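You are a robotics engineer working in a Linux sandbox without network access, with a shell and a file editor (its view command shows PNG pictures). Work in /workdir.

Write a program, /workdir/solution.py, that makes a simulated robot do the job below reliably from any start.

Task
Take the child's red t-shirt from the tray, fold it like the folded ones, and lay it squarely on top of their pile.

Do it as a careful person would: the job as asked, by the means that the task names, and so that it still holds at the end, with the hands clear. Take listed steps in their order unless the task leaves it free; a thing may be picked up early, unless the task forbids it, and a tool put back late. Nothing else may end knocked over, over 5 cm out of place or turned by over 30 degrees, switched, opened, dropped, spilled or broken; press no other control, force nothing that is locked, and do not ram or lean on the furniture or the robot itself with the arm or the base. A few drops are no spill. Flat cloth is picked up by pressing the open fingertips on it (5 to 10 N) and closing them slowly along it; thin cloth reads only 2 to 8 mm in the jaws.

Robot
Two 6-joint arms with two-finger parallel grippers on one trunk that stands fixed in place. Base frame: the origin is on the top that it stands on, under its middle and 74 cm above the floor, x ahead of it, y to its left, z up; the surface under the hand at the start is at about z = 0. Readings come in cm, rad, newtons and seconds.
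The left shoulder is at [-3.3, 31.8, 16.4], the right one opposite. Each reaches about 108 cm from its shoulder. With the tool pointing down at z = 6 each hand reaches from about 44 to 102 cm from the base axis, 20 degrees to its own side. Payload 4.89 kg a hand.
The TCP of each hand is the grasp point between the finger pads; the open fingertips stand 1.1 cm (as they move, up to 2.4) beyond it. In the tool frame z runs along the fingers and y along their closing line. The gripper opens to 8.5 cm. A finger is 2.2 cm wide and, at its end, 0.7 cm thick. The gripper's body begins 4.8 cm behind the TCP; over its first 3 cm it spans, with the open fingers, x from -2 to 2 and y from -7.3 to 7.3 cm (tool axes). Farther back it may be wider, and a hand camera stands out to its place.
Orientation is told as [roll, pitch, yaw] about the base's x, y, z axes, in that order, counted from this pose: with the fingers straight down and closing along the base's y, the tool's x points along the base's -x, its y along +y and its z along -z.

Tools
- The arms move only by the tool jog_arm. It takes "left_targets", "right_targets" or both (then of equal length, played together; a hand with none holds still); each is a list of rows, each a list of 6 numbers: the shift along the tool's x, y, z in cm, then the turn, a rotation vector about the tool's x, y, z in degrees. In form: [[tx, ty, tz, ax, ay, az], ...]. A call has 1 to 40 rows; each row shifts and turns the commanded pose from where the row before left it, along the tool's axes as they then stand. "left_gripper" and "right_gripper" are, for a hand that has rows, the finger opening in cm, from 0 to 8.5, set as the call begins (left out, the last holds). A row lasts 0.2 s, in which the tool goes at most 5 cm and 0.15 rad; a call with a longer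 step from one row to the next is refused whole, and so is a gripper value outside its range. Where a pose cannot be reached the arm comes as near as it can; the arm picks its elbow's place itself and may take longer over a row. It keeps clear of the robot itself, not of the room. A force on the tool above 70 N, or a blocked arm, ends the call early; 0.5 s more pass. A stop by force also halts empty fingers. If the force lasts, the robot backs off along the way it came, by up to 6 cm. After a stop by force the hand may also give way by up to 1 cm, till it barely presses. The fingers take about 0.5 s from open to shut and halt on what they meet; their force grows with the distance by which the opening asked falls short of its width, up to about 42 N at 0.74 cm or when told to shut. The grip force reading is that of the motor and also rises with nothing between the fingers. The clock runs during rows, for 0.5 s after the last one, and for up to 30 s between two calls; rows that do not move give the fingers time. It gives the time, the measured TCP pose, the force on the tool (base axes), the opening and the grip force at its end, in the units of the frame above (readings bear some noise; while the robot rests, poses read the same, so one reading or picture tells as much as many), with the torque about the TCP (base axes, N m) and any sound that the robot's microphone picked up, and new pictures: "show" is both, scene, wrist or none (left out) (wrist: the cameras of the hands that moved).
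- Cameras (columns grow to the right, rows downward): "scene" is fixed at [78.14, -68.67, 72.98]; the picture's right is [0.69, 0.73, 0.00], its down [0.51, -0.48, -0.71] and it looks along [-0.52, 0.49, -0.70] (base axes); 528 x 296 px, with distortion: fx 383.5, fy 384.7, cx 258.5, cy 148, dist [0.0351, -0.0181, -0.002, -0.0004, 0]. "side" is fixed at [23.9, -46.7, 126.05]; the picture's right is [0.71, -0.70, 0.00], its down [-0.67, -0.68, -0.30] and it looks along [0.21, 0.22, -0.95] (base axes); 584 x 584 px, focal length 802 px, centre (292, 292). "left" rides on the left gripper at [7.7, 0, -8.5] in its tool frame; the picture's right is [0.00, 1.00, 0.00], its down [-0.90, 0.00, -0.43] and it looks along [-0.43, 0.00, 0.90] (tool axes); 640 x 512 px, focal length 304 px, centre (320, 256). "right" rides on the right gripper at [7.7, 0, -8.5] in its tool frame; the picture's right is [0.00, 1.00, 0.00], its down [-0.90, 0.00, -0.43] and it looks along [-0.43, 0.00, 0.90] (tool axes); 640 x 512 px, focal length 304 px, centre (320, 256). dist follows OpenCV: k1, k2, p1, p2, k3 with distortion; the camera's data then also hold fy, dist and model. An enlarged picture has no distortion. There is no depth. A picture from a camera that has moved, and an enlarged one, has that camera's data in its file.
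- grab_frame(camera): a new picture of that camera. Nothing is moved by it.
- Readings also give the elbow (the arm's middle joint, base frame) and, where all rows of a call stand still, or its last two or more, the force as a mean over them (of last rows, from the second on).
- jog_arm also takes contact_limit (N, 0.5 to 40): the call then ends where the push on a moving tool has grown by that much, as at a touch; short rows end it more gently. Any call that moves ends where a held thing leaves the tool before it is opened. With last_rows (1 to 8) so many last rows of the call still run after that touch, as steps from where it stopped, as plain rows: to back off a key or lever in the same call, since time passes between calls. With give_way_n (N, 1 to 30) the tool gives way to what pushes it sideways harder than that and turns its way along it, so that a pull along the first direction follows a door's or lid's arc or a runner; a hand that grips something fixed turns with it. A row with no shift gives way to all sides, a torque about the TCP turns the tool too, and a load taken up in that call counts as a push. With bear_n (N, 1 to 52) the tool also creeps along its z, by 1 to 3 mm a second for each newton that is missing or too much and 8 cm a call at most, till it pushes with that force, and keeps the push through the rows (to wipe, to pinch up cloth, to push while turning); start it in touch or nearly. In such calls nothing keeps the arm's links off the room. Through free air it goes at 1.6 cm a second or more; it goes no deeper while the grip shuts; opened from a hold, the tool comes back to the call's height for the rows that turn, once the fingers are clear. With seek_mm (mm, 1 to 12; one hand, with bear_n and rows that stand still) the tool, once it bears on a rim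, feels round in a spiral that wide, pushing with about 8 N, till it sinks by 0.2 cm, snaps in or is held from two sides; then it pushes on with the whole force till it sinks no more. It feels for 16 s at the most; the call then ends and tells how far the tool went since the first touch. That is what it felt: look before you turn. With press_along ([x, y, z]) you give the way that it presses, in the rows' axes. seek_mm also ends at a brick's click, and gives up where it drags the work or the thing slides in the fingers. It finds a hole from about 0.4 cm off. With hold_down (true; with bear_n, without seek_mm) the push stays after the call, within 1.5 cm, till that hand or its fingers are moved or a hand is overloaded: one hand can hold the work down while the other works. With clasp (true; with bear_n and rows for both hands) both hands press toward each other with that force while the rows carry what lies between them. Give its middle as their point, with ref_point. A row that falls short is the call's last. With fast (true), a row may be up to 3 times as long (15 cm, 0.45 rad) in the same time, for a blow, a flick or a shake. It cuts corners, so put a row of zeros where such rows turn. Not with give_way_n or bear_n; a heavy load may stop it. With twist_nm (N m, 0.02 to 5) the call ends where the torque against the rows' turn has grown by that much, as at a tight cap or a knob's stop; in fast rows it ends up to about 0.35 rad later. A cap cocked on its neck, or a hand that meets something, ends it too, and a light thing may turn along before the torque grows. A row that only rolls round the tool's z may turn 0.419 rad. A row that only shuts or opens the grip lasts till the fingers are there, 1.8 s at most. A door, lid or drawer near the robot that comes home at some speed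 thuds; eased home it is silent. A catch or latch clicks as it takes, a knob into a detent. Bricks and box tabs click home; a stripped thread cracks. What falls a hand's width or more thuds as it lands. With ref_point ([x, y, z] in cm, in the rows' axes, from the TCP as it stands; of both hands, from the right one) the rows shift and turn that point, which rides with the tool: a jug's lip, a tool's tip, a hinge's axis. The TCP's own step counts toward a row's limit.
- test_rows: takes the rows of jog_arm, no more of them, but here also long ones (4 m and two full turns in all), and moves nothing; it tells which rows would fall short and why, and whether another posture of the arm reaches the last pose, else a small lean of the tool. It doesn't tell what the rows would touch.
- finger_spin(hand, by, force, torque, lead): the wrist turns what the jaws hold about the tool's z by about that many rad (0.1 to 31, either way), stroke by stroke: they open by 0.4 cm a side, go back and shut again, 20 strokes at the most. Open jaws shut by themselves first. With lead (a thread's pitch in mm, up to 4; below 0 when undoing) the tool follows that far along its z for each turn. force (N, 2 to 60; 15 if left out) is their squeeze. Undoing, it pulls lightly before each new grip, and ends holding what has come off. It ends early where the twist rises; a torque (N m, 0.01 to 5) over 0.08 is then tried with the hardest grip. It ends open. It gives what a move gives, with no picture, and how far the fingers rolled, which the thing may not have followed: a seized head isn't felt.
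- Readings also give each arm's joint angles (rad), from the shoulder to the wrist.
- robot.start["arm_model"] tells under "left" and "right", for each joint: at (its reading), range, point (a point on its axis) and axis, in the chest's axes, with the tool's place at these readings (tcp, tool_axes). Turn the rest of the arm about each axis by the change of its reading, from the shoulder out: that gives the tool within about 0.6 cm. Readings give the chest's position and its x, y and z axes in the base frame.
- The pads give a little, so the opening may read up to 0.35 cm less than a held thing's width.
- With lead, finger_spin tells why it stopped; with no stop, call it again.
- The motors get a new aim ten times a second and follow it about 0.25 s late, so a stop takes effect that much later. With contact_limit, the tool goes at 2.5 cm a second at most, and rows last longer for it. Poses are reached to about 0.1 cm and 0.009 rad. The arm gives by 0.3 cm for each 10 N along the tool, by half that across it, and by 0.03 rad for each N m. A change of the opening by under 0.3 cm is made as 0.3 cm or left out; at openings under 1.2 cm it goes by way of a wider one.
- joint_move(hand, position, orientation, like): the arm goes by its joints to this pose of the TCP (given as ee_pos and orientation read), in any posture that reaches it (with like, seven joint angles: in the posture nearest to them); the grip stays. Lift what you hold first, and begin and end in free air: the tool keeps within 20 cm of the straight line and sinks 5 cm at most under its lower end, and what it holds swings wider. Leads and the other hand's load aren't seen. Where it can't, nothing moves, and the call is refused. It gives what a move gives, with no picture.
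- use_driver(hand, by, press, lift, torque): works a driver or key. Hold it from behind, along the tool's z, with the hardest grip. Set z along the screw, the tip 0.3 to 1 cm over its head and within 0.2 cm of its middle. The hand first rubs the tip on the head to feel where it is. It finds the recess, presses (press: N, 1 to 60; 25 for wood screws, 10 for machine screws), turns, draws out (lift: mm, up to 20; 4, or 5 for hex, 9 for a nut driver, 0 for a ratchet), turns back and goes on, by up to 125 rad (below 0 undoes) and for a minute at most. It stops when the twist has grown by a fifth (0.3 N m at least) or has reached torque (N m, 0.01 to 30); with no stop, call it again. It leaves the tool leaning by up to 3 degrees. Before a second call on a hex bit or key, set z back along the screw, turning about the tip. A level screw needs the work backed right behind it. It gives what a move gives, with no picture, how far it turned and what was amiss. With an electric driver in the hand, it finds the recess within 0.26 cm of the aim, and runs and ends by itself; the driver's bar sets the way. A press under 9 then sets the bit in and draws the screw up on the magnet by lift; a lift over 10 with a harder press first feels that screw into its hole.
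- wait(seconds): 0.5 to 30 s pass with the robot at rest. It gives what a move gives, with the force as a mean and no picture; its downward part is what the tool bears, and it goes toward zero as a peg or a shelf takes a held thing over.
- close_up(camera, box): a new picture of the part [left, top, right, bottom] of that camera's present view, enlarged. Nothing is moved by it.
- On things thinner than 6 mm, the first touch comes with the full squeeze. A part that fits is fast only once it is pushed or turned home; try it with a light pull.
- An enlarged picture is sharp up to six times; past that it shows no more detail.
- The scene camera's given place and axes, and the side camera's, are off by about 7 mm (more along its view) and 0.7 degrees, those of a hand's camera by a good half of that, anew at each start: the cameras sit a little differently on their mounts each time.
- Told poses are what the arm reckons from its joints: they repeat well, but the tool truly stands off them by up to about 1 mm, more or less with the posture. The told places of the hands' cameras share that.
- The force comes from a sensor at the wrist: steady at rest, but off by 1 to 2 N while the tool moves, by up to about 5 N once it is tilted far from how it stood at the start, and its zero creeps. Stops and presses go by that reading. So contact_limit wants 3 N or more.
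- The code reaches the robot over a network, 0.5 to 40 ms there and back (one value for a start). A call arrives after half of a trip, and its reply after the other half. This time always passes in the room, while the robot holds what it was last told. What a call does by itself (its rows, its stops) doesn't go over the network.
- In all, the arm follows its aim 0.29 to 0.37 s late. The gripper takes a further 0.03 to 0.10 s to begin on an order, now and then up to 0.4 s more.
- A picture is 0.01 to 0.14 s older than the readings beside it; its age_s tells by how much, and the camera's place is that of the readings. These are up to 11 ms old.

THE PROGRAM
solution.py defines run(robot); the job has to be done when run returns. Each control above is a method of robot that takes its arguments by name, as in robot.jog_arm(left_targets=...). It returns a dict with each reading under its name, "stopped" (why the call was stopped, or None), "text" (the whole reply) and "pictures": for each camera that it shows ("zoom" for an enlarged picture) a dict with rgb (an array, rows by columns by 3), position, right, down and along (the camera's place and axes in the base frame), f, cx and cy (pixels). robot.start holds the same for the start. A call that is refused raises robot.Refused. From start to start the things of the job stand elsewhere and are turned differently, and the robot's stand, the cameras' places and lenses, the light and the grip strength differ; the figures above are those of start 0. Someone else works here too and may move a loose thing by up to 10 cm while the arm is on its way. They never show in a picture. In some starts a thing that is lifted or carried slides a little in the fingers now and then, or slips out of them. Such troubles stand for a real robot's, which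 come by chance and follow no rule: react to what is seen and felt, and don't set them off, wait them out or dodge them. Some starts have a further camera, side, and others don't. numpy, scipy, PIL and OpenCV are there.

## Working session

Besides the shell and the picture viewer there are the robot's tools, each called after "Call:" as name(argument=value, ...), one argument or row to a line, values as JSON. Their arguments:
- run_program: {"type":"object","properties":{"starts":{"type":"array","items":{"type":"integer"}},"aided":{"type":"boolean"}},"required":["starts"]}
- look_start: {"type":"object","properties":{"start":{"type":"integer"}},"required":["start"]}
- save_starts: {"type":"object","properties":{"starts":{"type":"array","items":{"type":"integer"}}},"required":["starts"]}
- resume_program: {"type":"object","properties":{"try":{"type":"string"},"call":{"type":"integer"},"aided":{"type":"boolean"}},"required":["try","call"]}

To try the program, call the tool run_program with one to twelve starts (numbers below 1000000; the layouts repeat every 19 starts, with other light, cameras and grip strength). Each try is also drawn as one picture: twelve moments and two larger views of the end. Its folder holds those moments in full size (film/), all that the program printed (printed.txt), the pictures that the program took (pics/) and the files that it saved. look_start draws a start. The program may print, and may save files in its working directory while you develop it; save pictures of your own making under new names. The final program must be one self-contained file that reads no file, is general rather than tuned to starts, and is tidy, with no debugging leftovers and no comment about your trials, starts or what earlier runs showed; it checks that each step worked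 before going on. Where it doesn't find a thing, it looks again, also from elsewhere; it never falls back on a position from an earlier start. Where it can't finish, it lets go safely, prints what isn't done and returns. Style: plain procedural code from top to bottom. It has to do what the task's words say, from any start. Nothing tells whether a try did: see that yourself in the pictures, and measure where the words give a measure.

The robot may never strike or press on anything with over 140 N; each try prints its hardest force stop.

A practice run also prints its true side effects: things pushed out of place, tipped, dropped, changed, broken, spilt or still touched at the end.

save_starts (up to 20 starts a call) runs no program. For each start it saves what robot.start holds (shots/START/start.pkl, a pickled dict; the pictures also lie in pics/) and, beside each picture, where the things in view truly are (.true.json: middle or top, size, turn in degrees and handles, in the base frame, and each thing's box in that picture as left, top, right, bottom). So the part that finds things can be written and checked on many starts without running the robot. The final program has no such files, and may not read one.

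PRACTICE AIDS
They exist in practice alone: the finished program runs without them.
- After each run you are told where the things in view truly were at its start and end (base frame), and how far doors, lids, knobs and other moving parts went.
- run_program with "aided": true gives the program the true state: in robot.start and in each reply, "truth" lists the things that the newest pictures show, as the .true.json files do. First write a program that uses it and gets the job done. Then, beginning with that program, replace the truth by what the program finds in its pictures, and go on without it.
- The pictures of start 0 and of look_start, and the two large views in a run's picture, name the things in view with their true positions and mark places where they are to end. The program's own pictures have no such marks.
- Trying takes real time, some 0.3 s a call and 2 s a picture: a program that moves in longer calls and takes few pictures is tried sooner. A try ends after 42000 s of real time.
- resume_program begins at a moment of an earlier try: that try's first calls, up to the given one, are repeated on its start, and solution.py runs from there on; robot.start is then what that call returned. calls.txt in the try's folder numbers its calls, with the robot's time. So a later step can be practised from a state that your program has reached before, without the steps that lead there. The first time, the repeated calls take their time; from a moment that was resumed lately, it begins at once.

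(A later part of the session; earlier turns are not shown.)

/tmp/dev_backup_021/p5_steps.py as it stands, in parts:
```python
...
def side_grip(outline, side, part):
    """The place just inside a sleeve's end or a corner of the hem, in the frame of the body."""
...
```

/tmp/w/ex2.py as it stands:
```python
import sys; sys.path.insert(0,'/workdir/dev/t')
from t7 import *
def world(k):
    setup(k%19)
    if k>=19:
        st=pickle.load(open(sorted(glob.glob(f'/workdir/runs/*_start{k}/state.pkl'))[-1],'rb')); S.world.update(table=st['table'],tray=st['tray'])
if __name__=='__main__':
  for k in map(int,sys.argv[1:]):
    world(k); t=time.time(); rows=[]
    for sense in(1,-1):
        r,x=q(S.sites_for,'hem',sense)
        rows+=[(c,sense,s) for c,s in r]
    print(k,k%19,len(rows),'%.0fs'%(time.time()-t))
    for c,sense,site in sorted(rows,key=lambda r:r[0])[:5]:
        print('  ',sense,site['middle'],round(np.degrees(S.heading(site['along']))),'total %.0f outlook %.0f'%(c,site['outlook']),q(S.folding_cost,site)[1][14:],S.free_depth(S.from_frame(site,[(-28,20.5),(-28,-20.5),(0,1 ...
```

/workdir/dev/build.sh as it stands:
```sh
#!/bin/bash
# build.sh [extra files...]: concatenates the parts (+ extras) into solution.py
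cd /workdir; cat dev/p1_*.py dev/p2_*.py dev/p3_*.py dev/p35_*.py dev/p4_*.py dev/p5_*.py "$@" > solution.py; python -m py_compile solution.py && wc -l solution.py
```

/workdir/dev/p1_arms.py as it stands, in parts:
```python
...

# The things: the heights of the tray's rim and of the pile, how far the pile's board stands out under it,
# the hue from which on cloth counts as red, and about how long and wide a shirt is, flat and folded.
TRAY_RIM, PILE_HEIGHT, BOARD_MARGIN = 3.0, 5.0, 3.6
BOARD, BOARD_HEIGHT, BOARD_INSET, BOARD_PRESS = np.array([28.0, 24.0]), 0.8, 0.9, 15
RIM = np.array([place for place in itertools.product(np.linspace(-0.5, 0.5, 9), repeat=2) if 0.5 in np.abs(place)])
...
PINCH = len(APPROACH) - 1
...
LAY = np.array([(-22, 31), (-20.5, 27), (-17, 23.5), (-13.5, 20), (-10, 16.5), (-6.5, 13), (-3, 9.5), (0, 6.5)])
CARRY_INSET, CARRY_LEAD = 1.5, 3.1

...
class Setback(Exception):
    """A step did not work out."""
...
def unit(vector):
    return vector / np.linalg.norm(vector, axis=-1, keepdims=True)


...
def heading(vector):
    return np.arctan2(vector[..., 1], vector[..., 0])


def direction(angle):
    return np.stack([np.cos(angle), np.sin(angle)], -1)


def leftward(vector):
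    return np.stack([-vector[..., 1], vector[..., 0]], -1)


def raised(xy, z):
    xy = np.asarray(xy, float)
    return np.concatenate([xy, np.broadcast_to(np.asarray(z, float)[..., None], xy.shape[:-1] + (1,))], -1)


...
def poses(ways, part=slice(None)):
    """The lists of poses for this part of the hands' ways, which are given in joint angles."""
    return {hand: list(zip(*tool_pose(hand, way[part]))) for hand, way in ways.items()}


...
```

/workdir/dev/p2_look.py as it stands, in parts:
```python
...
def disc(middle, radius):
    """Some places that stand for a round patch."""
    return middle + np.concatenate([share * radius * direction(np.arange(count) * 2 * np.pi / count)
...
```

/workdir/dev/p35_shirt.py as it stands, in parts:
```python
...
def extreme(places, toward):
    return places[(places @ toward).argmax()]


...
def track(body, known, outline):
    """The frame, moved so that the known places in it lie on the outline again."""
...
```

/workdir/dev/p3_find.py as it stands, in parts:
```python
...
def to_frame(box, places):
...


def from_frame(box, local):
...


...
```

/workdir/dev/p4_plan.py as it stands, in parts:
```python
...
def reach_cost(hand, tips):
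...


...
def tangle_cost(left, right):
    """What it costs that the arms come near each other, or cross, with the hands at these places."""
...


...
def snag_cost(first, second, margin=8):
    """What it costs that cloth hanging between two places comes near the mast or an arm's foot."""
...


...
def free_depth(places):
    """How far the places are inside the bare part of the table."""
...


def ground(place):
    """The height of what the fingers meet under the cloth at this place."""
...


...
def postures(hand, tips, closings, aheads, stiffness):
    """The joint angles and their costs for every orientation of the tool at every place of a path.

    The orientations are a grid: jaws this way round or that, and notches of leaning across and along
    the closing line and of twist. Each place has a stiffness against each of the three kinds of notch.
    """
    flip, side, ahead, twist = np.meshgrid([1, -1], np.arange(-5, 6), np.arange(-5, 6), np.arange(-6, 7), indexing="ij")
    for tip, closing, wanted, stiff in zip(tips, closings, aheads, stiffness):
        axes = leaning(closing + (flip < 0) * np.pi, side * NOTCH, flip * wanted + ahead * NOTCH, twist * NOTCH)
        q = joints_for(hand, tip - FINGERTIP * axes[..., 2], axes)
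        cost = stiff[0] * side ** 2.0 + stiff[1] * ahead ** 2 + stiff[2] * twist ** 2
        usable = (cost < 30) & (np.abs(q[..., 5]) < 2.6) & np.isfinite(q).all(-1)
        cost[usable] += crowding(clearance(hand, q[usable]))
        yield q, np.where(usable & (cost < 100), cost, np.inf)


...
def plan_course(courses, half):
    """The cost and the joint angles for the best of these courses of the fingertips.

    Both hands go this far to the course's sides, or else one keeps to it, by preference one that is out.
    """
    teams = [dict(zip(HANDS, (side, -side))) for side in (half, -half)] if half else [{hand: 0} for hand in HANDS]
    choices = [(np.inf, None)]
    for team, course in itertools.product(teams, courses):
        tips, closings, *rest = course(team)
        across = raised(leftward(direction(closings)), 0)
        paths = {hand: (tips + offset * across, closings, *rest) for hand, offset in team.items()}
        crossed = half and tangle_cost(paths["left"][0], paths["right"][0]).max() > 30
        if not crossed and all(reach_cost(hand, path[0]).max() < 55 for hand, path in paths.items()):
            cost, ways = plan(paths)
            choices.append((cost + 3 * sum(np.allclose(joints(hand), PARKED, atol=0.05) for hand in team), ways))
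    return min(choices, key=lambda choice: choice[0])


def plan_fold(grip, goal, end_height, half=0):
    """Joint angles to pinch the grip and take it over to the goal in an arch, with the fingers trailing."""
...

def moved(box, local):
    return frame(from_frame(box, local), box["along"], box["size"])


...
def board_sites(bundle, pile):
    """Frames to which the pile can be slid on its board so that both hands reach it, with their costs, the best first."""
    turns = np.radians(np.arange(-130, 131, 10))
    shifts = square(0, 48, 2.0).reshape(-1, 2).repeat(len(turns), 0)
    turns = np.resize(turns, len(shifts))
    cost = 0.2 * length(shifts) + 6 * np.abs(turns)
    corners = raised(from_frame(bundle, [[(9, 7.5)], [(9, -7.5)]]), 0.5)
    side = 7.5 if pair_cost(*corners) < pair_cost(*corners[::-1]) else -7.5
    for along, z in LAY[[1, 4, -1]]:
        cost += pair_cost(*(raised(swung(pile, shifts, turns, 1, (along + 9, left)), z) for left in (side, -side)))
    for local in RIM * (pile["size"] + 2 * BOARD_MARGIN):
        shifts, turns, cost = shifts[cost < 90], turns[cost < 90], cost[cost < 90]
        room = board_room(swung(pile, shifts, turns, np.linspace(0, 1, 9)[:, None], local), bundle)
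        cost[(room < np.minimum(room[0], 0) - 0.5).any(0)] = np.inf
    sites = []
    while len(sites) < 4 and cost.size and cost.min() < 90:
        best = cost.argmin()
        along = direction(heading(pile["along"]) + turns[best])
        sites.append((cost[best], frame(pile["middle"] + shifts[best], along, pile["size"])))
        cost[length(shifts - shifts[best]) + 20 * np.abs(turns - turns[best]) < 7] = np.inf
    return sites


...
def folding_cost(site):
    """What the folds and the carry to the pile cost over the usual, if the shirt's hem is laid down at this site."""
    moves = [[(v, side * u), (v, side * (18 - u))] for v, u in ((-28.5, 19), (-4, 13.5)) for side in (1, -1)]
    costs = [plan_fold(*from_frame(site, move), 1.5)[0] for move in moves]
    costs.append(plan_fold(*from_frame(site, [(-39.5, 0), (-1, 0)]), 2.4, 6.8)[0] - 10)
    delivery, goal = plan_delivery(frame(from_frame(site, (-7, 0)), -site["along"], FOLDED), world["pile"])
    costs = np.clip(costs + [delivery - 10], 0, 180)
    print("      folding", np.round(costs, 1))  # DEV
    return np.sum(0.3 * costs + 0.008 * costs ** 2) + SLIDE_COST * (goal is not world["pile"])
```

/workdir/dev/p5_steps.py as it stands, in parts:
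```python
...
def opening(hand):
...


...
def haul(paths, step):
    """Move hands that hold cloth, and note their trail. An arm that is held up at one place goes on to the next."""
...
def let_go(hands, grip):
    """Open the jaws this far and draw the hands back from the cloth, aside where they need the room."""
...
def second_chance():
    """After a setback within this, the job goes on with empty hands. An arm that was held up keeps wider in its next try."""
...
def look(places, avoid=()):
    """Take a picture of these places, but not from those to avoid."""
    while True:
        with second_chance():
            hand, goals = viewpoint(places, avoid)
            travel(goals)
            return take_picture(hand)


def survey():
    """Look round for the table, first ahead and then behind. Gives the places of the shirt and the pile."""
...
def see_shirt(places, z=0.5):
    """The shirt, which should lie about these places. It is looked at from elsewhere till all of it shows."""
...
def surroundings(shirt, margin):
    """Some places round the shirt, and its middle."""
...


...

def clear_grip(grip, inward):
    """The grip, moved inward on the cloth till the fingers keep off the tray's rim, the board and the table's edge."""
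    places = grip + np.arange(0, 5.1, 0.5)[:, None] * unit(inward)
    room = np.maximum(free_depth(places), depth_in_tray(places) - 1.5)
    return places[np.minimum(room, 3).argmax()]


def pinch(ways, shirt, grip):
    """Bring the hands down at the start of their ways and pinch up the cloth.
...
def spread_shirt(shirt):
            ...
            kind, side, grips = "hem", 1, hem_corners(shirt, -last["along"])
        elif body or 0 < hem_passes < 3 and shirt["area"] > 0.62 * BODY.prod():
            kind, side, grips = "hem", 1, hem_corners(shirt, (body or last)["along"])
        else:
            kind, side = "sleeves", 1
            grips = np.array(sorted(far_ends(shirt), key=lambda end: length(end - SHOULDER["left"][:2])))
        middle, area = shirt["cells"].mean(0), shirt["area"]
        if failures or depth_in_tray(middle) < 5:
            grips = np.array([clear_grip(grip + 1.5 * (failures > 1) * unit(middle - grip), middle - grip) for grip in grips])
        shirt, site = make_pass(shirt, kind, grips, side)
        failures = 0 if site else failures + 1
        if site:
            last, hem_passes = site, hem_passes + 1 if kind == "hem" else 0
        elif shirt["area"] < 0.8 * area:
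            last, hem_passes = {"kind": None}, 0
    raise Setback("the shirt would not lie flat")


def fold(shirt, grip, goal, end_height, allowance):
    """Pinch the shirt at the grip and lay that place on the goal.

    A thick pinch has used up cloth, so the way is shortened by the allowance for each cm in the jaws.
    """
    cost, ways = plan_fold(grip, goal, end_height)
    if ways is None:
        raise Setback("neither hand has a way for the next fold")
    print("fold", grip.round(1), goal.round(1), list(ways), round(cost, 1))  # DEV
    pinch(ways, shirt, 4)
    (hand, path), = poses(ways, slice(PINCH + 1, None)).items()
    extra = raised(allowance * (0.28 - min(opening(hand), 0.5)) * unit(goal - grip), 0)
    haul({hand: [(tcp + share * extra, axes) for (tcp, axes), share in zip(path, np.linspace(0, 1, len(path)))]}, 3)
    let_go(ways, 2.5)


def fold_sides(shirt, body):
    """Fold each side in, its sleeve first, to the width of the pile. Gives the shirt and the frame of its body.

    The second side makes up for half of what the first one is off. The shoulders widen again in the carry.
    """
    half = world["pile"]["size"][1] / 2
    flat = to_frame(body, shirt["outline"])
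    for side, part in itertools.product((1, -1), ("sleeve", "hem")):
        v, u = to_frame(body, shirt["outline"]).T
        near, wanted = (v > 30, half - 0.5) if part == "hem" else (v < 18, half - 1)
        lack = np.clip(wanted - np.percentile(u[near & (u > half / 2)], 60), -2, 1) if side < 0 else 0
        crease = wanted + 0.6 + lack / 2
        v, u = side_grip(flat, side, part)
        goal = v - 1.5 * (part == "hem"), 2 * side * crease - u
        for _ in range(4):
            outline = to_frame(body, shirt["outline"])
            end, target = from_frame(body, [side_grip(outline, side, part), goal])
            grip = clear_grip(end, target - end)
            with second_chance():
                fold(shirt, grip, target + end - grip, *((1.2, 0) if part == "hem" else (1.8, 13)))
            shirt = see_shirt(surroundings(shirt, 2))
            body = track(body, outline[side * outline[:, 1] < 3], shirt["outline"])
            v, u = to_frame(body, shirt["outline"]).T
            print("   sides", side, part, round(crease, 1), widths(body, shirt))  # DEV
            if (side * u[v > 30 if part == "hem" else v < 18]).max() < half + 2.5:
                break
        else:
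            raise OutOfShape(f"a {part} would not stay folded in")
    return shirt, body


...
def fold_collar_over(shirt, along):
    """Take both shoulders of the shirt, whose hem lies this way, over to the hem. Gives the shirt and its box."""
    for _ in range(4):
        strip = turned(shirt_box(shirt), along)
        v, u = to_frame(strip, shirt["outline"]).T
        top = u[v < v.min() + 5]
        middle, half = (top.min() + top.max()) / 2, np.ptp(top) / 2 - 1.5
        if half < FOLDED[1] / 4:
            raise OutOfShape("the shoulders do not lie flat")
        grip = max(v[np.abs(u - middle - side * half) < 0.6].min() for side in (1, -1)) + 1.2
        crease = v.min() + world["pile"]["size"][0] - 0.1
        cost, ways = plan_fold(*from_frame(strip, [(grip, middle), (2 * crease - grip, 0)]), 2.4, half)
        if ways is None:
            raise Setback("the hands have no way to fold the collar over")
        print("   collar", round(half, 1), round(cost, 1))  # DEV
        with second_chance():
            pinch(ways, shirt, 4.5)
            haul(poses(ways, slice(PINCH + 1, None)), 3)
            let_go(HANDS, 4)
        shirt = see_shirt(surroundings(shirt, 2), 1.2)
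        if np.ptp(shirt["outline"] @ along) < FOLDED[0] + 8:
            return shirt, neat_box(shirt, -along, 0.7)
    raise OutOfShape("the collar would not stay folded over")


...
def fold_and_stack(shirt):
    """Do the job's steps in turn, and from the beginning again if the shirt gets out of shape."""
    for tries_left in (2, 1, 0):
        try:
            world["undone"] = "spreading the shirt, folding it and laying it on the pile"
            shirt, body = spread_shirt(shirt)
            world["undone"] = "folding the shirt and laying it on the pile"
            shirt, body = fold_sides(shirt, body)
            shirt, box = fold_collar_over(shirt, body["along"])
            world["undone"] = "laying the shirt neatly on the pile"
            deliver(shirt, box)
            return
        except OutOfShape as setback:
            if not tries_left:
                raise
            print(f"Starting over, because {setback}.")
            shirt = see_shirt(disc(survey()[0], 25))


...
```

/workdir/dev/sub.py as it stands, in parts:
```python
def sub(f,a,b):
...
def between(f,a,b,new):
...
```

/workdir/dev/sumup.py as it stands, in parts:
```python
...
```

```bash
cd /workdir; pkill -f ex2.py; cat > /tmp/e1.py <<'E'
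from sub import *
sub('p1_arms.py','''# The things: the heights of the tray's rim and of the pile, how far the pile's board stands out under it,
# the hue from which on cloth counts as red, and about how long and wide a shirt is, flat and folded.
TRAY_RIM, PILE_HEIGHT, BOARD_MARGIN = 3.0, 5.0, 3.6
''','''# The things: the heights of the tray's rim and of the pile, the board under the pile and where and how hard it
# is pressed, the hue from which on cloth counts as red, and about how long and wide a shirt is, flat and folded.
TRAY_RIM, PILE_HEIGHT = 3.0, 5.0
''')
sub('p4_plan.py','RIM * (pile["size"] + 2 * BOARD_MARGIN)','RIM * (BOARD + 1.6)')
sub('p4_plan.py','(cost < 30)','(cost < 52)')
sub('p4_plan.py','''        crossed = half and tangle_cost(paths["left"][0], paths["right"][0]).max() > 30
        if not crossed and all(reach_cost(hand, path[0]).max() < 55 for hand, path in paths.items()):
''','''        lines = [path[0] for path in paths.values()]
        barred = half and max(tangle_cost(*lines).max(), snag_cost(*lines).max()) > 30
        if not barred and all(reach_cost(*task).max() < 55 for task in zip(paths, lines)):
''')
sub('p4_plan.py','''def moved(box, local):
''','''def plan_pull(shirt, along, limit, cost_after):
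    """Joint angles for a hand to pull the flat shirt to where the next fold costs less than the limit; else None.

    It is pulled by the middle of an edge, by preference that of the hem, which lies this way.
    """
    middle, best = shirt["cells"].mean(0), (limit, None)
    room = min(free_depth(shirt["outline"]).min(), 0) - 1.5
    for quarter, way in itertools.product(range(4), (5, 9)):
        out = direction(heading(along) + quarter * np.pi / 2)
        toll = way + (45 if quarter else 25)
        if toll < best[0] and free_depth(shirt["outline"] + way * out).min() > room:
            grip = extreme(shirt["cells"][np.abs((shirt["cells"] - middle) @ leftward(out)) < 0.3], out) - 1.5 * out
            cost, ways = plan_fold(grip, grip + (way + 0.5) * out, 1.0)
            best = min(best, (toll + cost + cost_after(way * out), ways), key=lambda choice: choice[0])
    print("   pull", round(limit, 1), round(best[0], 1), best[1] and list(best[1]))  # DEV
    return best[1]


def moved(box, local):
''')
sub('p4_plan.py','''    costs = np.clip(costs + [delivery - 10], 0, 180)
''','''    costs = np.clip(np.multiply(costs + [delivery - 10], (1.4, 1.4, 1, 1, 1, 1)), 0, 180)
''')
between('p5_steps.py','def fold(shirt, grip','def fold_sides','''def fold(shirt, along, grip, goal, end_height, allowance=0, half=0):
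    """Pinch the shirt at the grip, or with both hands this far to its sides, and lay that place on the goal.

    Where that is too awkward, the shirt, whose hem lies this way, is only pulled to a better place.
    A thick pinch has used up cloth, so the way is shortened by the allowance for each cm in the jaws.
    """
    cost, ways = plan_fold(grip, goal, end_height, half)
    print("fold", grip.round(1), goal.round(1), ways and list(ways), round(cost, 1))  # DEV
    ways = plan_pull(shirt, along, cost, lambda shift: plan_fold(grip + shift, goal + shift, end_height, half)[0]) or ways
    if ways is None:
        raise Setback("the hands have no way for the next fold")
    before, after = (4, 2.5) if len(ways) == 1 else (4.5, 4)
    pinch(ways, shirt, before)
    paths = poses(ways, slice(PINCH + 1, None))
    for hand, path in paths.items():
        extra = raised(allowance * (0.28 - min(opening(hand), 0.5)) * unit(goal - grip), 0)
        paths[hand] = [(tcp + share * extra, axes) for (tcp, axes), share in zip(path, np.linspace(0, 1, len(path)))]
    haul(paths, 3)
    let_go(ways, after)


''')
sub('p5_steps.py','''        for _ in range(4):
            outline = to_frame(body, shirt["outline"])
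            end, target = from_frame(body, [side_grip(outline, side, part), goal])
            grip = clear_grip(end, target - end)
            with second_chance():
                fold(shirt, grip, target + end - grip, *((1.2, 0) if part == "hem" else (1.8, 13)))
            shirt = see_shirt(surroundings(shirt, 2))
            body = track(body, outline[side * outline[:, 1] < 3], shirt["outline"])
''','''        for attempt in range(5):
            outline, middle = to_frame(body, shirt["outline"]), shirt["cells"].mean(0)
            end, target = from_frame(body, [side_grip(outline, side, part), goal])
            grip = clear_grip(end, target - end, 1.5 + attempt)
            with second_chance():
                fold(shirt, body["along"], grip, target + end - grip, *((1.2, 0) if part == "hem" else (1.8, 13)))
            shirt = see_shirt(surroundings(shirt, 2))
            body = dict(body, middle=body["middle"] + shirt["cells"].mean(0) - middle)
            body = track(body, outline[side * outline[:, 1] < 3], shirt["outline"])
''')
sub('p5_steps.py','''def clear_grip(grip, inward):
    """The grip, moved inward on the cloth till the fingers keep off the tray's rim, the board and the table's edge."""
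    places = grip + np.arange(0, 5.1, 0.5)[:, None] * unit(inward)
''','''def clear_grip(grip, inward, most):
    """The grip, moved inward by so much at most, so that the fingers keep off the tray's rim, the board and the table's edge."""
    places = grip + np.arange(0, most + 0.1, 0.5)[:, None] * unit(inward)
''')
sub('p5_steps.py','''unit(middle - grip), middle - grip) for grip in grips])''','''unit(middle - grip), middle - grip, 5) for grip in grips])''')
between('p5_steps.py','''        cost, ways = plan_fold(*from_frame(strip''','''        shirt = see_shirt(surroundings(shirt, 2), 1.2)''','''        with second_chance():
            fold(shirt, along, *from_frame(strip, [(grip, middle), (2 * crease - grip, 0)]), 2.4, half=half)
''')
sub('p5_steps.py','''            shirt = see_shirt(disc(survey()[0], 25))
''','''            red = survey()[0]
            shirt = see_shirt(disc(red, 25), 1.0 + ground(red))
''')
sub('p1_arms.py','1.5, 3.1','1.5, 2.8')
E
cd dev; cat sub.py; PYTHONPATH=. python /tmp/e1.py; cd ..; dev/build.sh dev/x_log.py; sed -n '/^def fold_collar_over/,/^# ---/p' dev/p5_steps.py
cd /tmp/w; export OMP_NUM_THREADS=1; (python /tmp/w/ex2.py 18 8 > /tmp/w/a18.txt 2>&1 &) ; timeout 570 python /tmp/w/ex2.py 613 578 > /tmp/w/a5.txt 2>&1; cat /tmp/w/a18.txt /tmp/w/a5.txt
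```

```text
def sub(f,a,b):
    f='/workdir/dev/'+f; s=open(f).read(); assert s.count(a)==1,(f,s.count(a),a); open(f,'w').write(s.replace(a,b))
def between(f,a,b,new):
    f='/workdir/dev/'+f; s=open(f).read(); i=s.index(a); j=s.index(b,i+1) if b else len(s); open(f,'w').write(s[:i]+new+s[j:])
1705 solution.py
def fold_collar_over(shirt, along):
    """Take both shoulders of the shirt, whose hem lies this way, over to the hem. Gives the shirt and its box."""
    for _ in range(4):
        strip = turned(shirt_box(shirt), along)
        v, u = to_frame(strip, shirt["outline"]).T
        top = u[v < v.min() + 5]
        middle, half = (top.min() + top.max()) / 2, np.ptp(top) / 2 - 1.5
        if half < FOLDED[1] / 4:
            raise OutOfShape("the shoulders do not lie flat")
        grip = max(v[np.abs(u - middle - side * half) < 0.6].min() for side in (1, -1)) + 1.2
        crease = v.min() + world["pile"]["size"][0] - 0.1
        with second_chance():
            fold(shirt, along, *from_frame(strip, [(grip, middle), (2 * crease - grip, 0)]), 2.4, half=half)
        shirt = see_shirt(surroundings(shirt, 2), 1.2)
        if np.ptp(shirt["outline"] @ along) < FOLDED[0] + 8:
            return shirt, neat_box(shirt, -along, 0.7)
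    raise OutOfShape("the collar would not stay folded over")


# ---------------------------------------------------------------- onto the pile
18 18 24 285s
   1 [ 36. -42.] -60 total 194 outlook 153  1.5 12.9  4.5 47.5  8.6 80.2; [9. 5. 1. 9. 7. 6.] 1.0
   1 [ 36. -46.] -65 total 247 outlook 182  1.5 21.7  4.2 39.9 14.7 96.9; [ 3.  4.  3. 10. 12.  9.] 0.5
   1 [-20.   0.] -55 total 261 outlook 201   1.5   1.5   7.3  11.7  32.8 130. ; [17.  6.  4.  5.  5.  2.] 4.5
   -1 [-50.  24.] 150 total 394 outlook 338  14.4   8.1   1.1   1.1  29.1 180. ; [ 4. 15.  1.  3. 10.  7.] 1.2
   -1 [-48.  22.] 155 total 401 outlook 343  20.9  14.9   1.1   1.1  26.  180. ; [ 7. 14.  2.  4.  6.  6.] 1.6
613 5 30 266s
   1 [52.  0.] 40 total 94 outlook 63  1.5  1.5  1.1  1.1 53.6 37.5; [ 3.  7.  7.  3. 13. 12.] -1.0
   1 [ 38. -46.] -70 total 95 outlook 66  1.5  5.1  3.5 38.2 10.3 50.2; [12.  7.  4. 10.  4.  9.] -0.7
   1 [ 36. -48.] -75 total 119 outlook 83  1.5  2.6  3.8 48.1 20.1 53. ; [9. 7. 7. 9. 7. 9.] 0.4
   1 [ 38. -42.] -60 total 119 outlook 64  1.5 16.   3.5 36.7  0.4 49. ; [16.  5.  0. 11.  1.  7.] -0.6
   -1 [  8. -14.] 150 total 121 outlook 68 50.8  5.9 31.5  1.1  0.  24.6; [ 7. 17.  6.  2. 13.  0.] 0.3
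```

```bash
cd /workdir; pkill -f ex2.py; cp solution.py dev/old/v039.py
```

```text
(no output)
```

Call:
run_program(
  starts=[632,651,645,664,635,654],
)

```text
start 632: the program ran to its end; ended at 588 s after 268 calls; force stops 0; side effects: none; picture: runs/039_start632/film.png
truly, at the start (base frame, cm): small red t-shirt middle [66.8, -28.7, 3.9], its own corners (two of the hem, then the upper outer ends) [[69.9, -25.3, 0.7], [66.4, -27.4, 0.5], [58.6, -26.2, 0.5], [74.9, -35.2, 0.5]], the middle of its top edge [63.7, -33.2, 1.1], 21% lying open; folded t-shirt middle [21.0, 15.4, 3.9], turned 155.0 degrees; folded t-shirt middle [20.4, 15.7, 1.8], turned 153.0 degrees; linen board middle [20.6, 15.7, 0.4], turned 154.0 degrees
truly, at the end (base frame, cm): small red t-shirt middle [20.2, 15.1, 6.4], its own corners (two of the hem, then the upper outer ends) [[18.2, 5.8, 5.7], [14.7, 9.7, 5.7], [17.0, 12.9, 6.0], [25.1, 10.7, 6.1]], the middle of its top edge [16.5, 5.0, 5.1], 27% lying open; folded t-shirt middle [20.3, 14.9, 3.9], turned 159.0 degrees; folded t-shirt middle [19.5, 15.3, 1.8], turned 156.0 degrees; linen board middle [19.9, 15.2, 0.4], turned 157.0 degrees

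start 651: the program ran to its end; ended at 332 s after 144 calls; force stops 0; side effects: none; picture: runs/039_start651/film.png
truly, at the start (base frame, cm): small red t-shirt middle [66.8, -28.7, 3.9], its own corners (two of the hem, then the upper outer ends) [[69.9, -25.3, 0.7], [66.4, -27.4, 0.5], [58.6, -26.2, 0.5], [74.9, -35.2, 0.5]], the middle of its top edge [63.7, -33.2, 1.1], 21% lying open; wash tray middle [66.9, -29.4, 1.6], turned 130.0 degrees
truly, at the end (base frame, cm): small red t-shirt middle [21.2, 17.0, 6.3], its own corners (two of the hem, then the upper outer ends) [[19.6, 7.2, 5.5], [14.9, 11.4, 5.6], [19.6, 16.9, 6.1], [31.1, 16.3, 4.5]], the middle of its top edge [14.7, 6.9, 5.1], 28% lying open; folded t-shirt middle [21.0, 15.4, 3.9], turned 155.0 degrees; folded t-shirt middle [20.4, 15.7, 1.8], turned 153.0 degrees; linen board middle [20.6, 15.7, 0.4], turned 154.0 degrees
Trying again, because the right hand did not get where it was to go (out of reach).

start 645: the program ran to its end; ended at 506 s after 188 calls; force stops 0; side effects: none; picture: runs/039_start645/film.png
truly, at the start (base frame, cm): small red t-shirt middle [59.2, -20.6, 3.9], its own corners (two of the hem, then the upper outer ends) [[62.9, -17.8, 0.7], [59.1, -19.3, 0.5], [51.6, -16.7, 0.5], [66.1, -28.4, 0.5]], the middle of its top edge [55.3, -24.5, 1.1], 20% lying open; wash tray middle [59.2, -21.4, 1.6], turned 120.0 degrees
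truly, at the end (base frame, cm): small red t-shirt middle [17.5, 20.4, 6.5], its own corners (two of the hem, then the upper outer ends) [[15.2, 10.0, 5.4], [9.5, 15.4, 5.6], [17.4, 21.6, 6.2], [18.4, 15.4, 6.5]], the middle of its top edge [8.7, 14.8, 5.6], 28% lying open; folded t-shirt middle [16.0, 19.5, 3.9], turned 131.0 degrees; folded t-shirt middle [15.3, 20.5, 1.8], turned 128.0 degrees; linen board middle [15.8, 20.0, 0.4], turned 129.0 degrees

start 664: the program ran to its end; ended at 551 s after 197 calls; force stops 0; side effects: none; picture: runs/039_start664/film.png
truly, at the start (base frame, cm): small red t-shirt middle [59.2, -20.6, 3.9], its own corners (two of the hem, then the upper outer ends) [[62.9, -17.8, 0.7], [59.1, -19.3, 0.5], [51.6, -16.7, 0.5], [66.1, -28.4, 0.5]], the middle of its top edge [55.3, -24.5, 1.1], 20% lying open; wash tray middle [59.2, -21.4, 1.6], turned 120.0 degrees
truly, at the end (base frame, cm): small red t-shirt middle [18.0, 20.5, 6.5], its own corners (two of the hem, then the upper outer ends) [[16.9, 12.2, 5.7], [9.7, 18.9, 6.2], [15.8, 20.3, 5.4], [20.4, 11.6, 7.7]], the middle of its top edge [10.4, 12.4, 5.1], 28% lying open; folded t-shirt middle [16.8, 19.2, 3.9], turned 135.0 degrees; folded t-shirt middle [16.3, 19.9, 1.8], turned 133.0 degrees; linen board middle [16.6, 19.6, 0.4], turned 134.0 degrees

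start 635: the program ran to its end; ended at 319 s after 128 calls; force stops 0; side effects: none; picture: runs/039_start635/film.png
truly, at the start (base frame, cm): small red t-shirt middle [68.3, -27.9, 3.9], its own corners (two of the hem, then the upper outer ends) [[71.6, -24.6, 0.7], [67.9, -26.6, 0.5], [60.2, -24.9, 0.5], [76.1, -34.8, 0.5]], the middle of its top edge [64.9, -32.2, 1.1], 20% lying open; folded t-shirt middle [17.8, 15.1, 3.9], turned 157.0 degrees; wash tray middle [68.4, -28.6, 1.6], turned 127.0 degrees
truly, at the end (base frame, cm): small red t-shirt middle [18.7, 17.3, 6.4], its own corners (two of the hem, then the upper outer ends) [[20.6, 8.8, 5.5], [13.4, 13.0, 5.7], [10.0, 15.6, 6.3], [27.1, 11.7, 5.5]], the middle of its top edge [14.2, 6.2, 5.1], 28% lying open; folded t-shirt middle [17.8, 15.2, 3.9], turned 157.0 degrees; folded t-shirt middle [17.1, 15.6, 1.8], turned 155.0 degrees; linen board middle [17.4, 15.5, 0.4], turned 156.0 degrees

start 654: the program ran to its end; ended at 1254 s after 418 calls; force stops 0; side effects: none; picture: runs/039_start654/film.png
truly, at the start (base frame, cm): small red t-shirt middle [68.3, -27.9, 3.9], its own corners (two of the hem, then the upper outer ends) [[71.6, -24.6, 0.7], [67.9, -26.6, 0.5], [60.2, -24.9, 0.5], [76.1, -34.8, 0.5]], the middle of its top edge [64.9, -32.2, 1.1], 20% lying open; wash tray middle [68.4, -28.6, 1.6], turned 127.0 degrees
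truly, at the end (base frame, cm): small red t-shirt middle [35.4, -25.5, 0.9], its own corners (two of the hem, then the upper outer ends) [[27.6, -3.6, 0.9], [14.9, -19.4, 1.3], [31.4, -50.5, 1.2], [39.9, -19.6, 0.1]], the middle of its top edge [49.6, -36.7, 0.4], 65% lying open
Starting over, because the folded shirt is not shaped like the others.
Trying again, because the hands have no way to spread the shirt from where it lies.
Trying again, because the hands have no way to spread the shirt from where it lies.
Trying again, because the hands have no way to spread the shirt from where it lies.
Trying again, because the cloth slipped from the fingers.
Traceback (most recent call last):
  File "solution.py", line 1670, in run
    fold_and_stack(shirt)
    ~~~~~~~~~~~~~~^^^^^^^
  File "solution.py", line 1641, in fold_and_stack
    shirt, body = spread_shirt(shirt)
                  ~~~~~~~~~~~~^^^^^^^
  File "solution.py", line 1467, in spread_shirt
    raise Setback("the shirt would not lie flat")
<run_path>.Setback: the shirt would not lie flat

Not done: spreading the shirt, folding it and laying it on the pile, because the shirt would not lie flat.
```

```bash
cd /workdir; python dev/sumup.py 039; for s in 654; do grep -v -E "option|apart|folding|hover|neck" runs/039_start$s/log.txt | cut -c1-190 | head -110; done
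```

```text
039_start632 | passes 2 | retry 0 | bundle 21.7 x 17. | u -8.9 10.8 (w 19.7, fold end 17.0) | v -11.8 11.1 (l 22.9) | mid -0.4 | lays 1
039_start635 | passes 2 | retry 0 | bundle 23.4 x 16.5 | u -10.2 10.5 (w 20.7, fold end 17.3) | v -11.1 12.8 (l 23.9) | mid 0.9 | lays 1
039_start645 | passes 3 | retry 0 | bundle 22.9 x 18.5 | u -10.6 10.2 (w 20.8, fold end 18.0) | v -10.0 12.0 (l 22.0) | mid 1.0 | lays 1
039_start651 | passes 2 | retry 1 | bundle 21.4 x 17.5 | u -9.4 10.4 (w 19.8, fold end 16.8) | v -11.9 12.0 (l 23.9) | mid 0.0 | lays 1
039_start654 | passes 19 | retry 4 | bundle 23. x 17.5 | u -10.7 10.0 (w 20.7, fold end 17.0) | v -9.8 12.6 (l 22.4) | mid 1.4 | lays 1 | 5 Not done: spreading the shirt, folding it and laying it on the pile, because the shirt would not lie flat.
039_start664 | passes 3 | retry 0 | bundle 23.6 x 19. | u -10.3 9.7 (w 20.0, fold end 18.3) | v -11.0 12.0 (l 23.0) | mid 0.5 | lays 1
 14.4   27    calibrate left [ 0.  -0.5] 0.97
 32.5   57    calibrate right [-0.1  0.4] 0.94
 45.4   86    pile (array([17.8, 15.3]), array([22.05, 18.4 ]), np.float64(69.0))
 48.5 1527    planned 122.8
 48.5 1527 pass sleeves 1 [[59.0, -24.8], [77.8, -30.9]] sleeves 1 [52.  4.] 50 area 283.9375
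 98.8 1747    pinch [('left', 0.41, [59.1, -24.7, 3.1], 0), ('right', 0.41, [78.4, -31.1, 3.3], 15)]
116.5 2044    planned 103.5
116.5 2044 pass hem 1 [[46.8, -22.1], [27.2, -3.9]] hem 1 [ 40. -44.] -65 area 952.75
135.0 2131    pinch [('left', 0.31, [46.8, -22.1, 2.6], 0), ('right', 0.48, [27.0, -4.4, 2.8], 15)]
151.0 2310    flat? [44.5 32.5] [4.7 3.6] [-1.5 -2. ] 0.7 1413.875
151.0 2311 fold [43.  -9.2] [ 25.9 -17.9] ['left'] 1.0
151.0 2311    pull 1.0 1.0 None
167.8 2364    pinch [('left', 0.41, [43.0, -9.3, 2.8], 1)]
177.2 2443    sides 1 sleeve 8.8 -14.5/7.6 -20.0/7.7 -19.3/7.6 -16.7/7.7 -16.6/9.2 -16.2/12.6 -16.0/12.7 v 0.1 43.2
177.2 2443 fold [ 50.2 -35.6] [ 44.5 -40.9] ['right'] 4.2
177.2 2443    pull 4.2 4.2 None
195.2 2500    pinch [('right', 0.29, [50.1, -35.6, 2.6], 0)]
203.5 2587    sides 1 hem 9.3 -15.7/7.8 -20.1/8.1 -19.0/8.2 -16.6/8.4 -16.6/8.6 -16.0/7.9 -15.8/9.0 v 0.2 43.9
203.5 2588 fold [ 11.  -27.6] [ 28.9 -18.5] ['left'] 17.2
203.5 2588    pull 17.2 17.2 None
223.3 2670    pinch [('left', 0.43, [10.8, -27.0, 2.8], 15)]
232.0 2870    sides -1 sleeve 8.9 -7.2/7.7 -7.7/8.0 -8.0/8.2 -8.3/8.4 -13.0/8.7 -15.6/8.4 -8.2/8.7 v 0.2 44.2
232.0 2870 fold [ 26.1 -46. ] [ 36.3 -44.4] ['right'] 39.8
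232.0 2871    pull 39.8 39.8 None
250.3 2989    pinch [('right', 0.29, [26.4, -47.3, 2.8], 30)]
257.6 3116    sides -1 hem 9.4 -7.4/7.7 -7.9/8.0 -8.3/8.2 -8.7/8.5 -8.7/8.8 -8.6/8.4 -8.4/8.4 v 0.1 44.5
257.6 3117 fold [21.4 -9.5] [ 40.6 -44.3] ['left', 'right'] 30.7
257.6 3118    pull 30.7 30.7 None
284.4 3461    pinch [('left', 0.72, [26.8, -6.6, 2.8], 1), ('right', 0.19, [16.2, -12.5, 2.8], 0)]
296.1 3704    box 23.0 17.5 -6.4/8.5 -8.2/8.5 -8.4/9.0 -8.5/9.1 -8.7/8.9 -8.8/8.7 -8.5/8.7 v -12.5 11.0
296.1 3704    neat? [23.5 17.9] 0.881
299.1 3711    pile (array([17.8, 15.3]), array([22.05, 18.15]), np.float64(69.0))
299.1 3715 carry 59.9 [23.  17.5]
317.8 3855    pinch [('left', 0.65, [38.4, -26.5, 3.2], 15), ('right', 0.84, [26.5, -33.7, 3.4], 15)]
348.9 4343    result -10.7/9.6 -10.7/10.0 -9.6/9.8 -9.4/9.3 -8.9/8.8 -8.5/8.5 -8.1/7.9 v -9.8 12.6
348.9 4343    box 21.7 19.0 -10.9/9.4 -11.0/9.7 -9.9/9.7 -9.2/9.4 -8.4/9.3 -7.9/9.2 -7.5/8.6 v -11.2 10.5
348.9 4343    neat? [21.7 21.2] 0.857
348.9 4343 Starting over, because the folded shirt is not shaped like the others.
361.4 4380    planned 102.7
361.4 4380 pass sleeves 1 [[15.3, 27.9], [23.5, 5.0]] sleeves 1 [ 24. -32.] -105 area 396.625
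395.6 4687    pinch [('left', 0.65, [15.6, 27.2, 8.2], 15), ('right', 0.6, [23.6, 5.1, 7.7], 0)]
407.1 4862    REACH ["right hand out of reach, approached as far as the arm can: row 24 (row 24: the arm would meet the robot's body; short by 0.7 cm and 0.0 rad)"] [1.019, 0.997, 0.88, 1.87
414.2 4900 Trying again, because the hands have no way to spread the shirt from where it lies.
419.1 4911 Trying again, because the hands have no way to spread the shirt from where it lies.
424.0 4921 Trying again, because the hands have no way to spread the shirt from where it lies.
426.6 5070    planned 152.8
426.6 5070 pass sleeves 0 [[14.5, -27.4], [43.4, -24.6]] sleeves -1 [ 30. -22.] -130 area 561.3125
477.7 5268    pinch [('left', 0.41, [43.5, -24.6, 2.8], 0), ('right', 0.41, [15.4, -26.4, 3.0], 30)]
497.7 5521    planned 75.8
497.7 5521 pass hem 1 [[39.2, 9.8], [49.8, -7.6]] hem 1 [ 40. -44.] -65 area 1001.3125
520.2 5686    pinch [('left', 0.53, [39.3, 9.7, 2.6], 0), ('right', 0.41, [49.7, -7.4, 2.6], 0)]
537.2 5932    planned 93.9
537.2 5932 pass hem 1 [[47.7, -39.8], [31.1, -48.6]] hem 1 [ 40. -44.] -65 area 952.9375
555.5 6051    pinch [('left', 0.31, [47.3, -39.5, 2.7], 15), ('right', 0.41, [31.2, -48.5, 2.6], 0)]
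577.0 6336    flat? [45.3 26.5] [1.4 2.9] [-0.8 -6.1] 3.6 1064.9375
577.0 6341    planned 95.4
577.0 6341 pass hem 1 [[48.2, -40.7], [31.4, -48.1]] hem 1 [ 40. -44.] -65 area 1064.9375
597.8 6452    pinch [('left', 0.36, [47.8, -40.5, 2.7], 15), ('right', 0.41, [31.6, -48.2, 2.6], 0)]
617.8 6817    planned 126.3
617.8 6817 pass sleeves 1 [[14.0, -9.2], [47.6, -42.2]] sleeves -1 [28. -4.] 155 area 968.0625
680.3 7030    pinch [('left', 0.48, [47.3, -41.9, 2.8], 15), ('right', 0.41, [14.5, -9.7, 2.9], 15)]
697.9 7228    planned 86.3
697.9 7228 pass hem 1 [[53.3, -6.0], [47.7, -23.3]] hem 1 [ 40. -44.] -65 area 800.0
720.9 7407    pinch [('left', 0.36, [53.2, -6.1, 2.6], 1), ('right', 0.36, [47.7, -23.3, 2.7], 1)]
741.6 7606    flat? [46.2 26.5] [1.7 4.5] [-11.2  -8.7] 6.9 1111.125
741.6 7643    planned 243.8
741.6 7643 pass hem 1 [[16.3, -16.7], [20.1, -7.8]] hem -1 [ 14. -20.] -160 area 1111.125
790.3 7885    pinch [('left', 0.17, [19.4, -6.9, 2.6], 30), ('right', 0.36, [16.8, -17.0, 2.9], 15)]
806.4 8129    planned 84.2
806.4 8129 pass sleeves 1 [[12.4, -16.9], [53.7, -18.9]] sleeves -1 [ 30. -22.] -130 area 667.25
863.9 8431    pinch [('left', 0.55, [53.7, -19.1, 2.8], 1), ('right', 0.43, [12.5, -16.9, 2.6], 0)]
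882.4 8669    planned 76.6
882.4 8669 pass hem 1 [[26.2, -0.2], [51.5, -9.9]] hem 1 [ 40. -44.] -65 area 869.5
904.7 8851    pinch [('left', 0.12, [26.2, -0.2, 2.6], 0), ('right', 0.29, [51.5, -9.9, 2.6], 0)]
916.4 9055 Trying again, because the cloth slipped from the fingers.
936.3 9309    planned 81.6
936.3 9309 pass sleeves 1 [[21.1, -16.4], [54.3, -9.4]] sleeves -1 [ 20. -34.] -160 area 439.4375
970.9 9427    pinch [('left', 0.41, [54.4, -9.5, 2.6], 0), ('right', 0.36, [21.2, -16.4, 2.6], 0)]
986.7 9636    planned 76.8
986.7 9636 pass hem 1 [[41.1, -13.1], [45.3, -32.8]] hem 1 [ 40. -44.] -65 area 837.0
1007.1 9760    pinch [('left', 0.31, [41.2, -13.2, 2.6], 1), ('right', 0.29, [45.3, -32.7, 2.6], 1)]
1027.6 9966    flat? [46. 28.] [4.8 2.3] [-1.1 -6.9] 4.7 1150.6875
1027.6 9971    planned 88.1
1027.6 9971 pass hem 1 [[49.4, -39.4], [31.9, -47.8]] hem 1 [ 40. -44.] -65 area 1150.6875
1048.2 10053    pinch [('left', 0.31, [49.1, -39.2, 2.8], 15), ('right', 0.29, [32.0, -47.8, 2.7], 0)]
1069.0 10292    flat? [46. 29.] [4.2 1.8] [-1.6 -7.7] 5.1 1160.5625
1069.0 10296    planned 89.1
1069.0 10296 pass hem 1 [[48.9, -39.8], [31.2, -47.8]] hem 1 [ 40. -44.] -65 area 1160.5625
1092.7 10467    pinch [('left', 0.36, [48.6, -39.5, 2.8], 15), ('right', 0.53, [31.4, -47.8, 2.6], 0)]
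1112.0 10774    planned 112.4
1112.0 10774 pass sleeves 1 [[18.1, -7.5], [46.8, -42.3]] sleeves 1 [52.  4.] 50 area 985.625
1154.7 10952    pinch [('left', 0.29, [18.2, -7.5, 2.6], 0), ('right', 0.36, [46.9, -42.3, 2.6], 0)]
1165.9 11165    planned 89.7
1165.9 11165 pass hem 1 [[44.4, -19.4], [25.7, -11.7]] hem 1 [ 40. -44.] -65 area 867.4375
1190.8 11386    pinch [('left', 0.48, [44.3, -19.4, 2.6], 0), ('right', 0.36, [25.8, -12.2, 2.8], 15)]
1208.8 11670    planned 89.0
1208.8 11670 pass hem 1 [[49.3, -39.4], [32.3, -48.1]] hem 1 [ 40. -44.] -65 area 932.25
1231.6 11890    pinch [('left', 0.53, [48.9, -39.1, 2.8], 15), ('right', 0.36, [32.4, -48.1, 2.7], 1)]
1251.4 12158 Traceback (most recent call last):
  File "solution.py", line 1670, in run
    fold_and_stack(shirt)
    ~~~~~~~~~~~~~~^^^^^^^
  File "solution.py", line 1641, in fold_and_stack
    shirt, body = spread_shirt(shirt)
                  ~~~~~~~~~~~~^^^^^^^
  File "solution.py", line 1467, in spread_shirt
    raise Setback("the shirt would not lie flat")
<run_path>.Setback: the shirt would not lie flat
```

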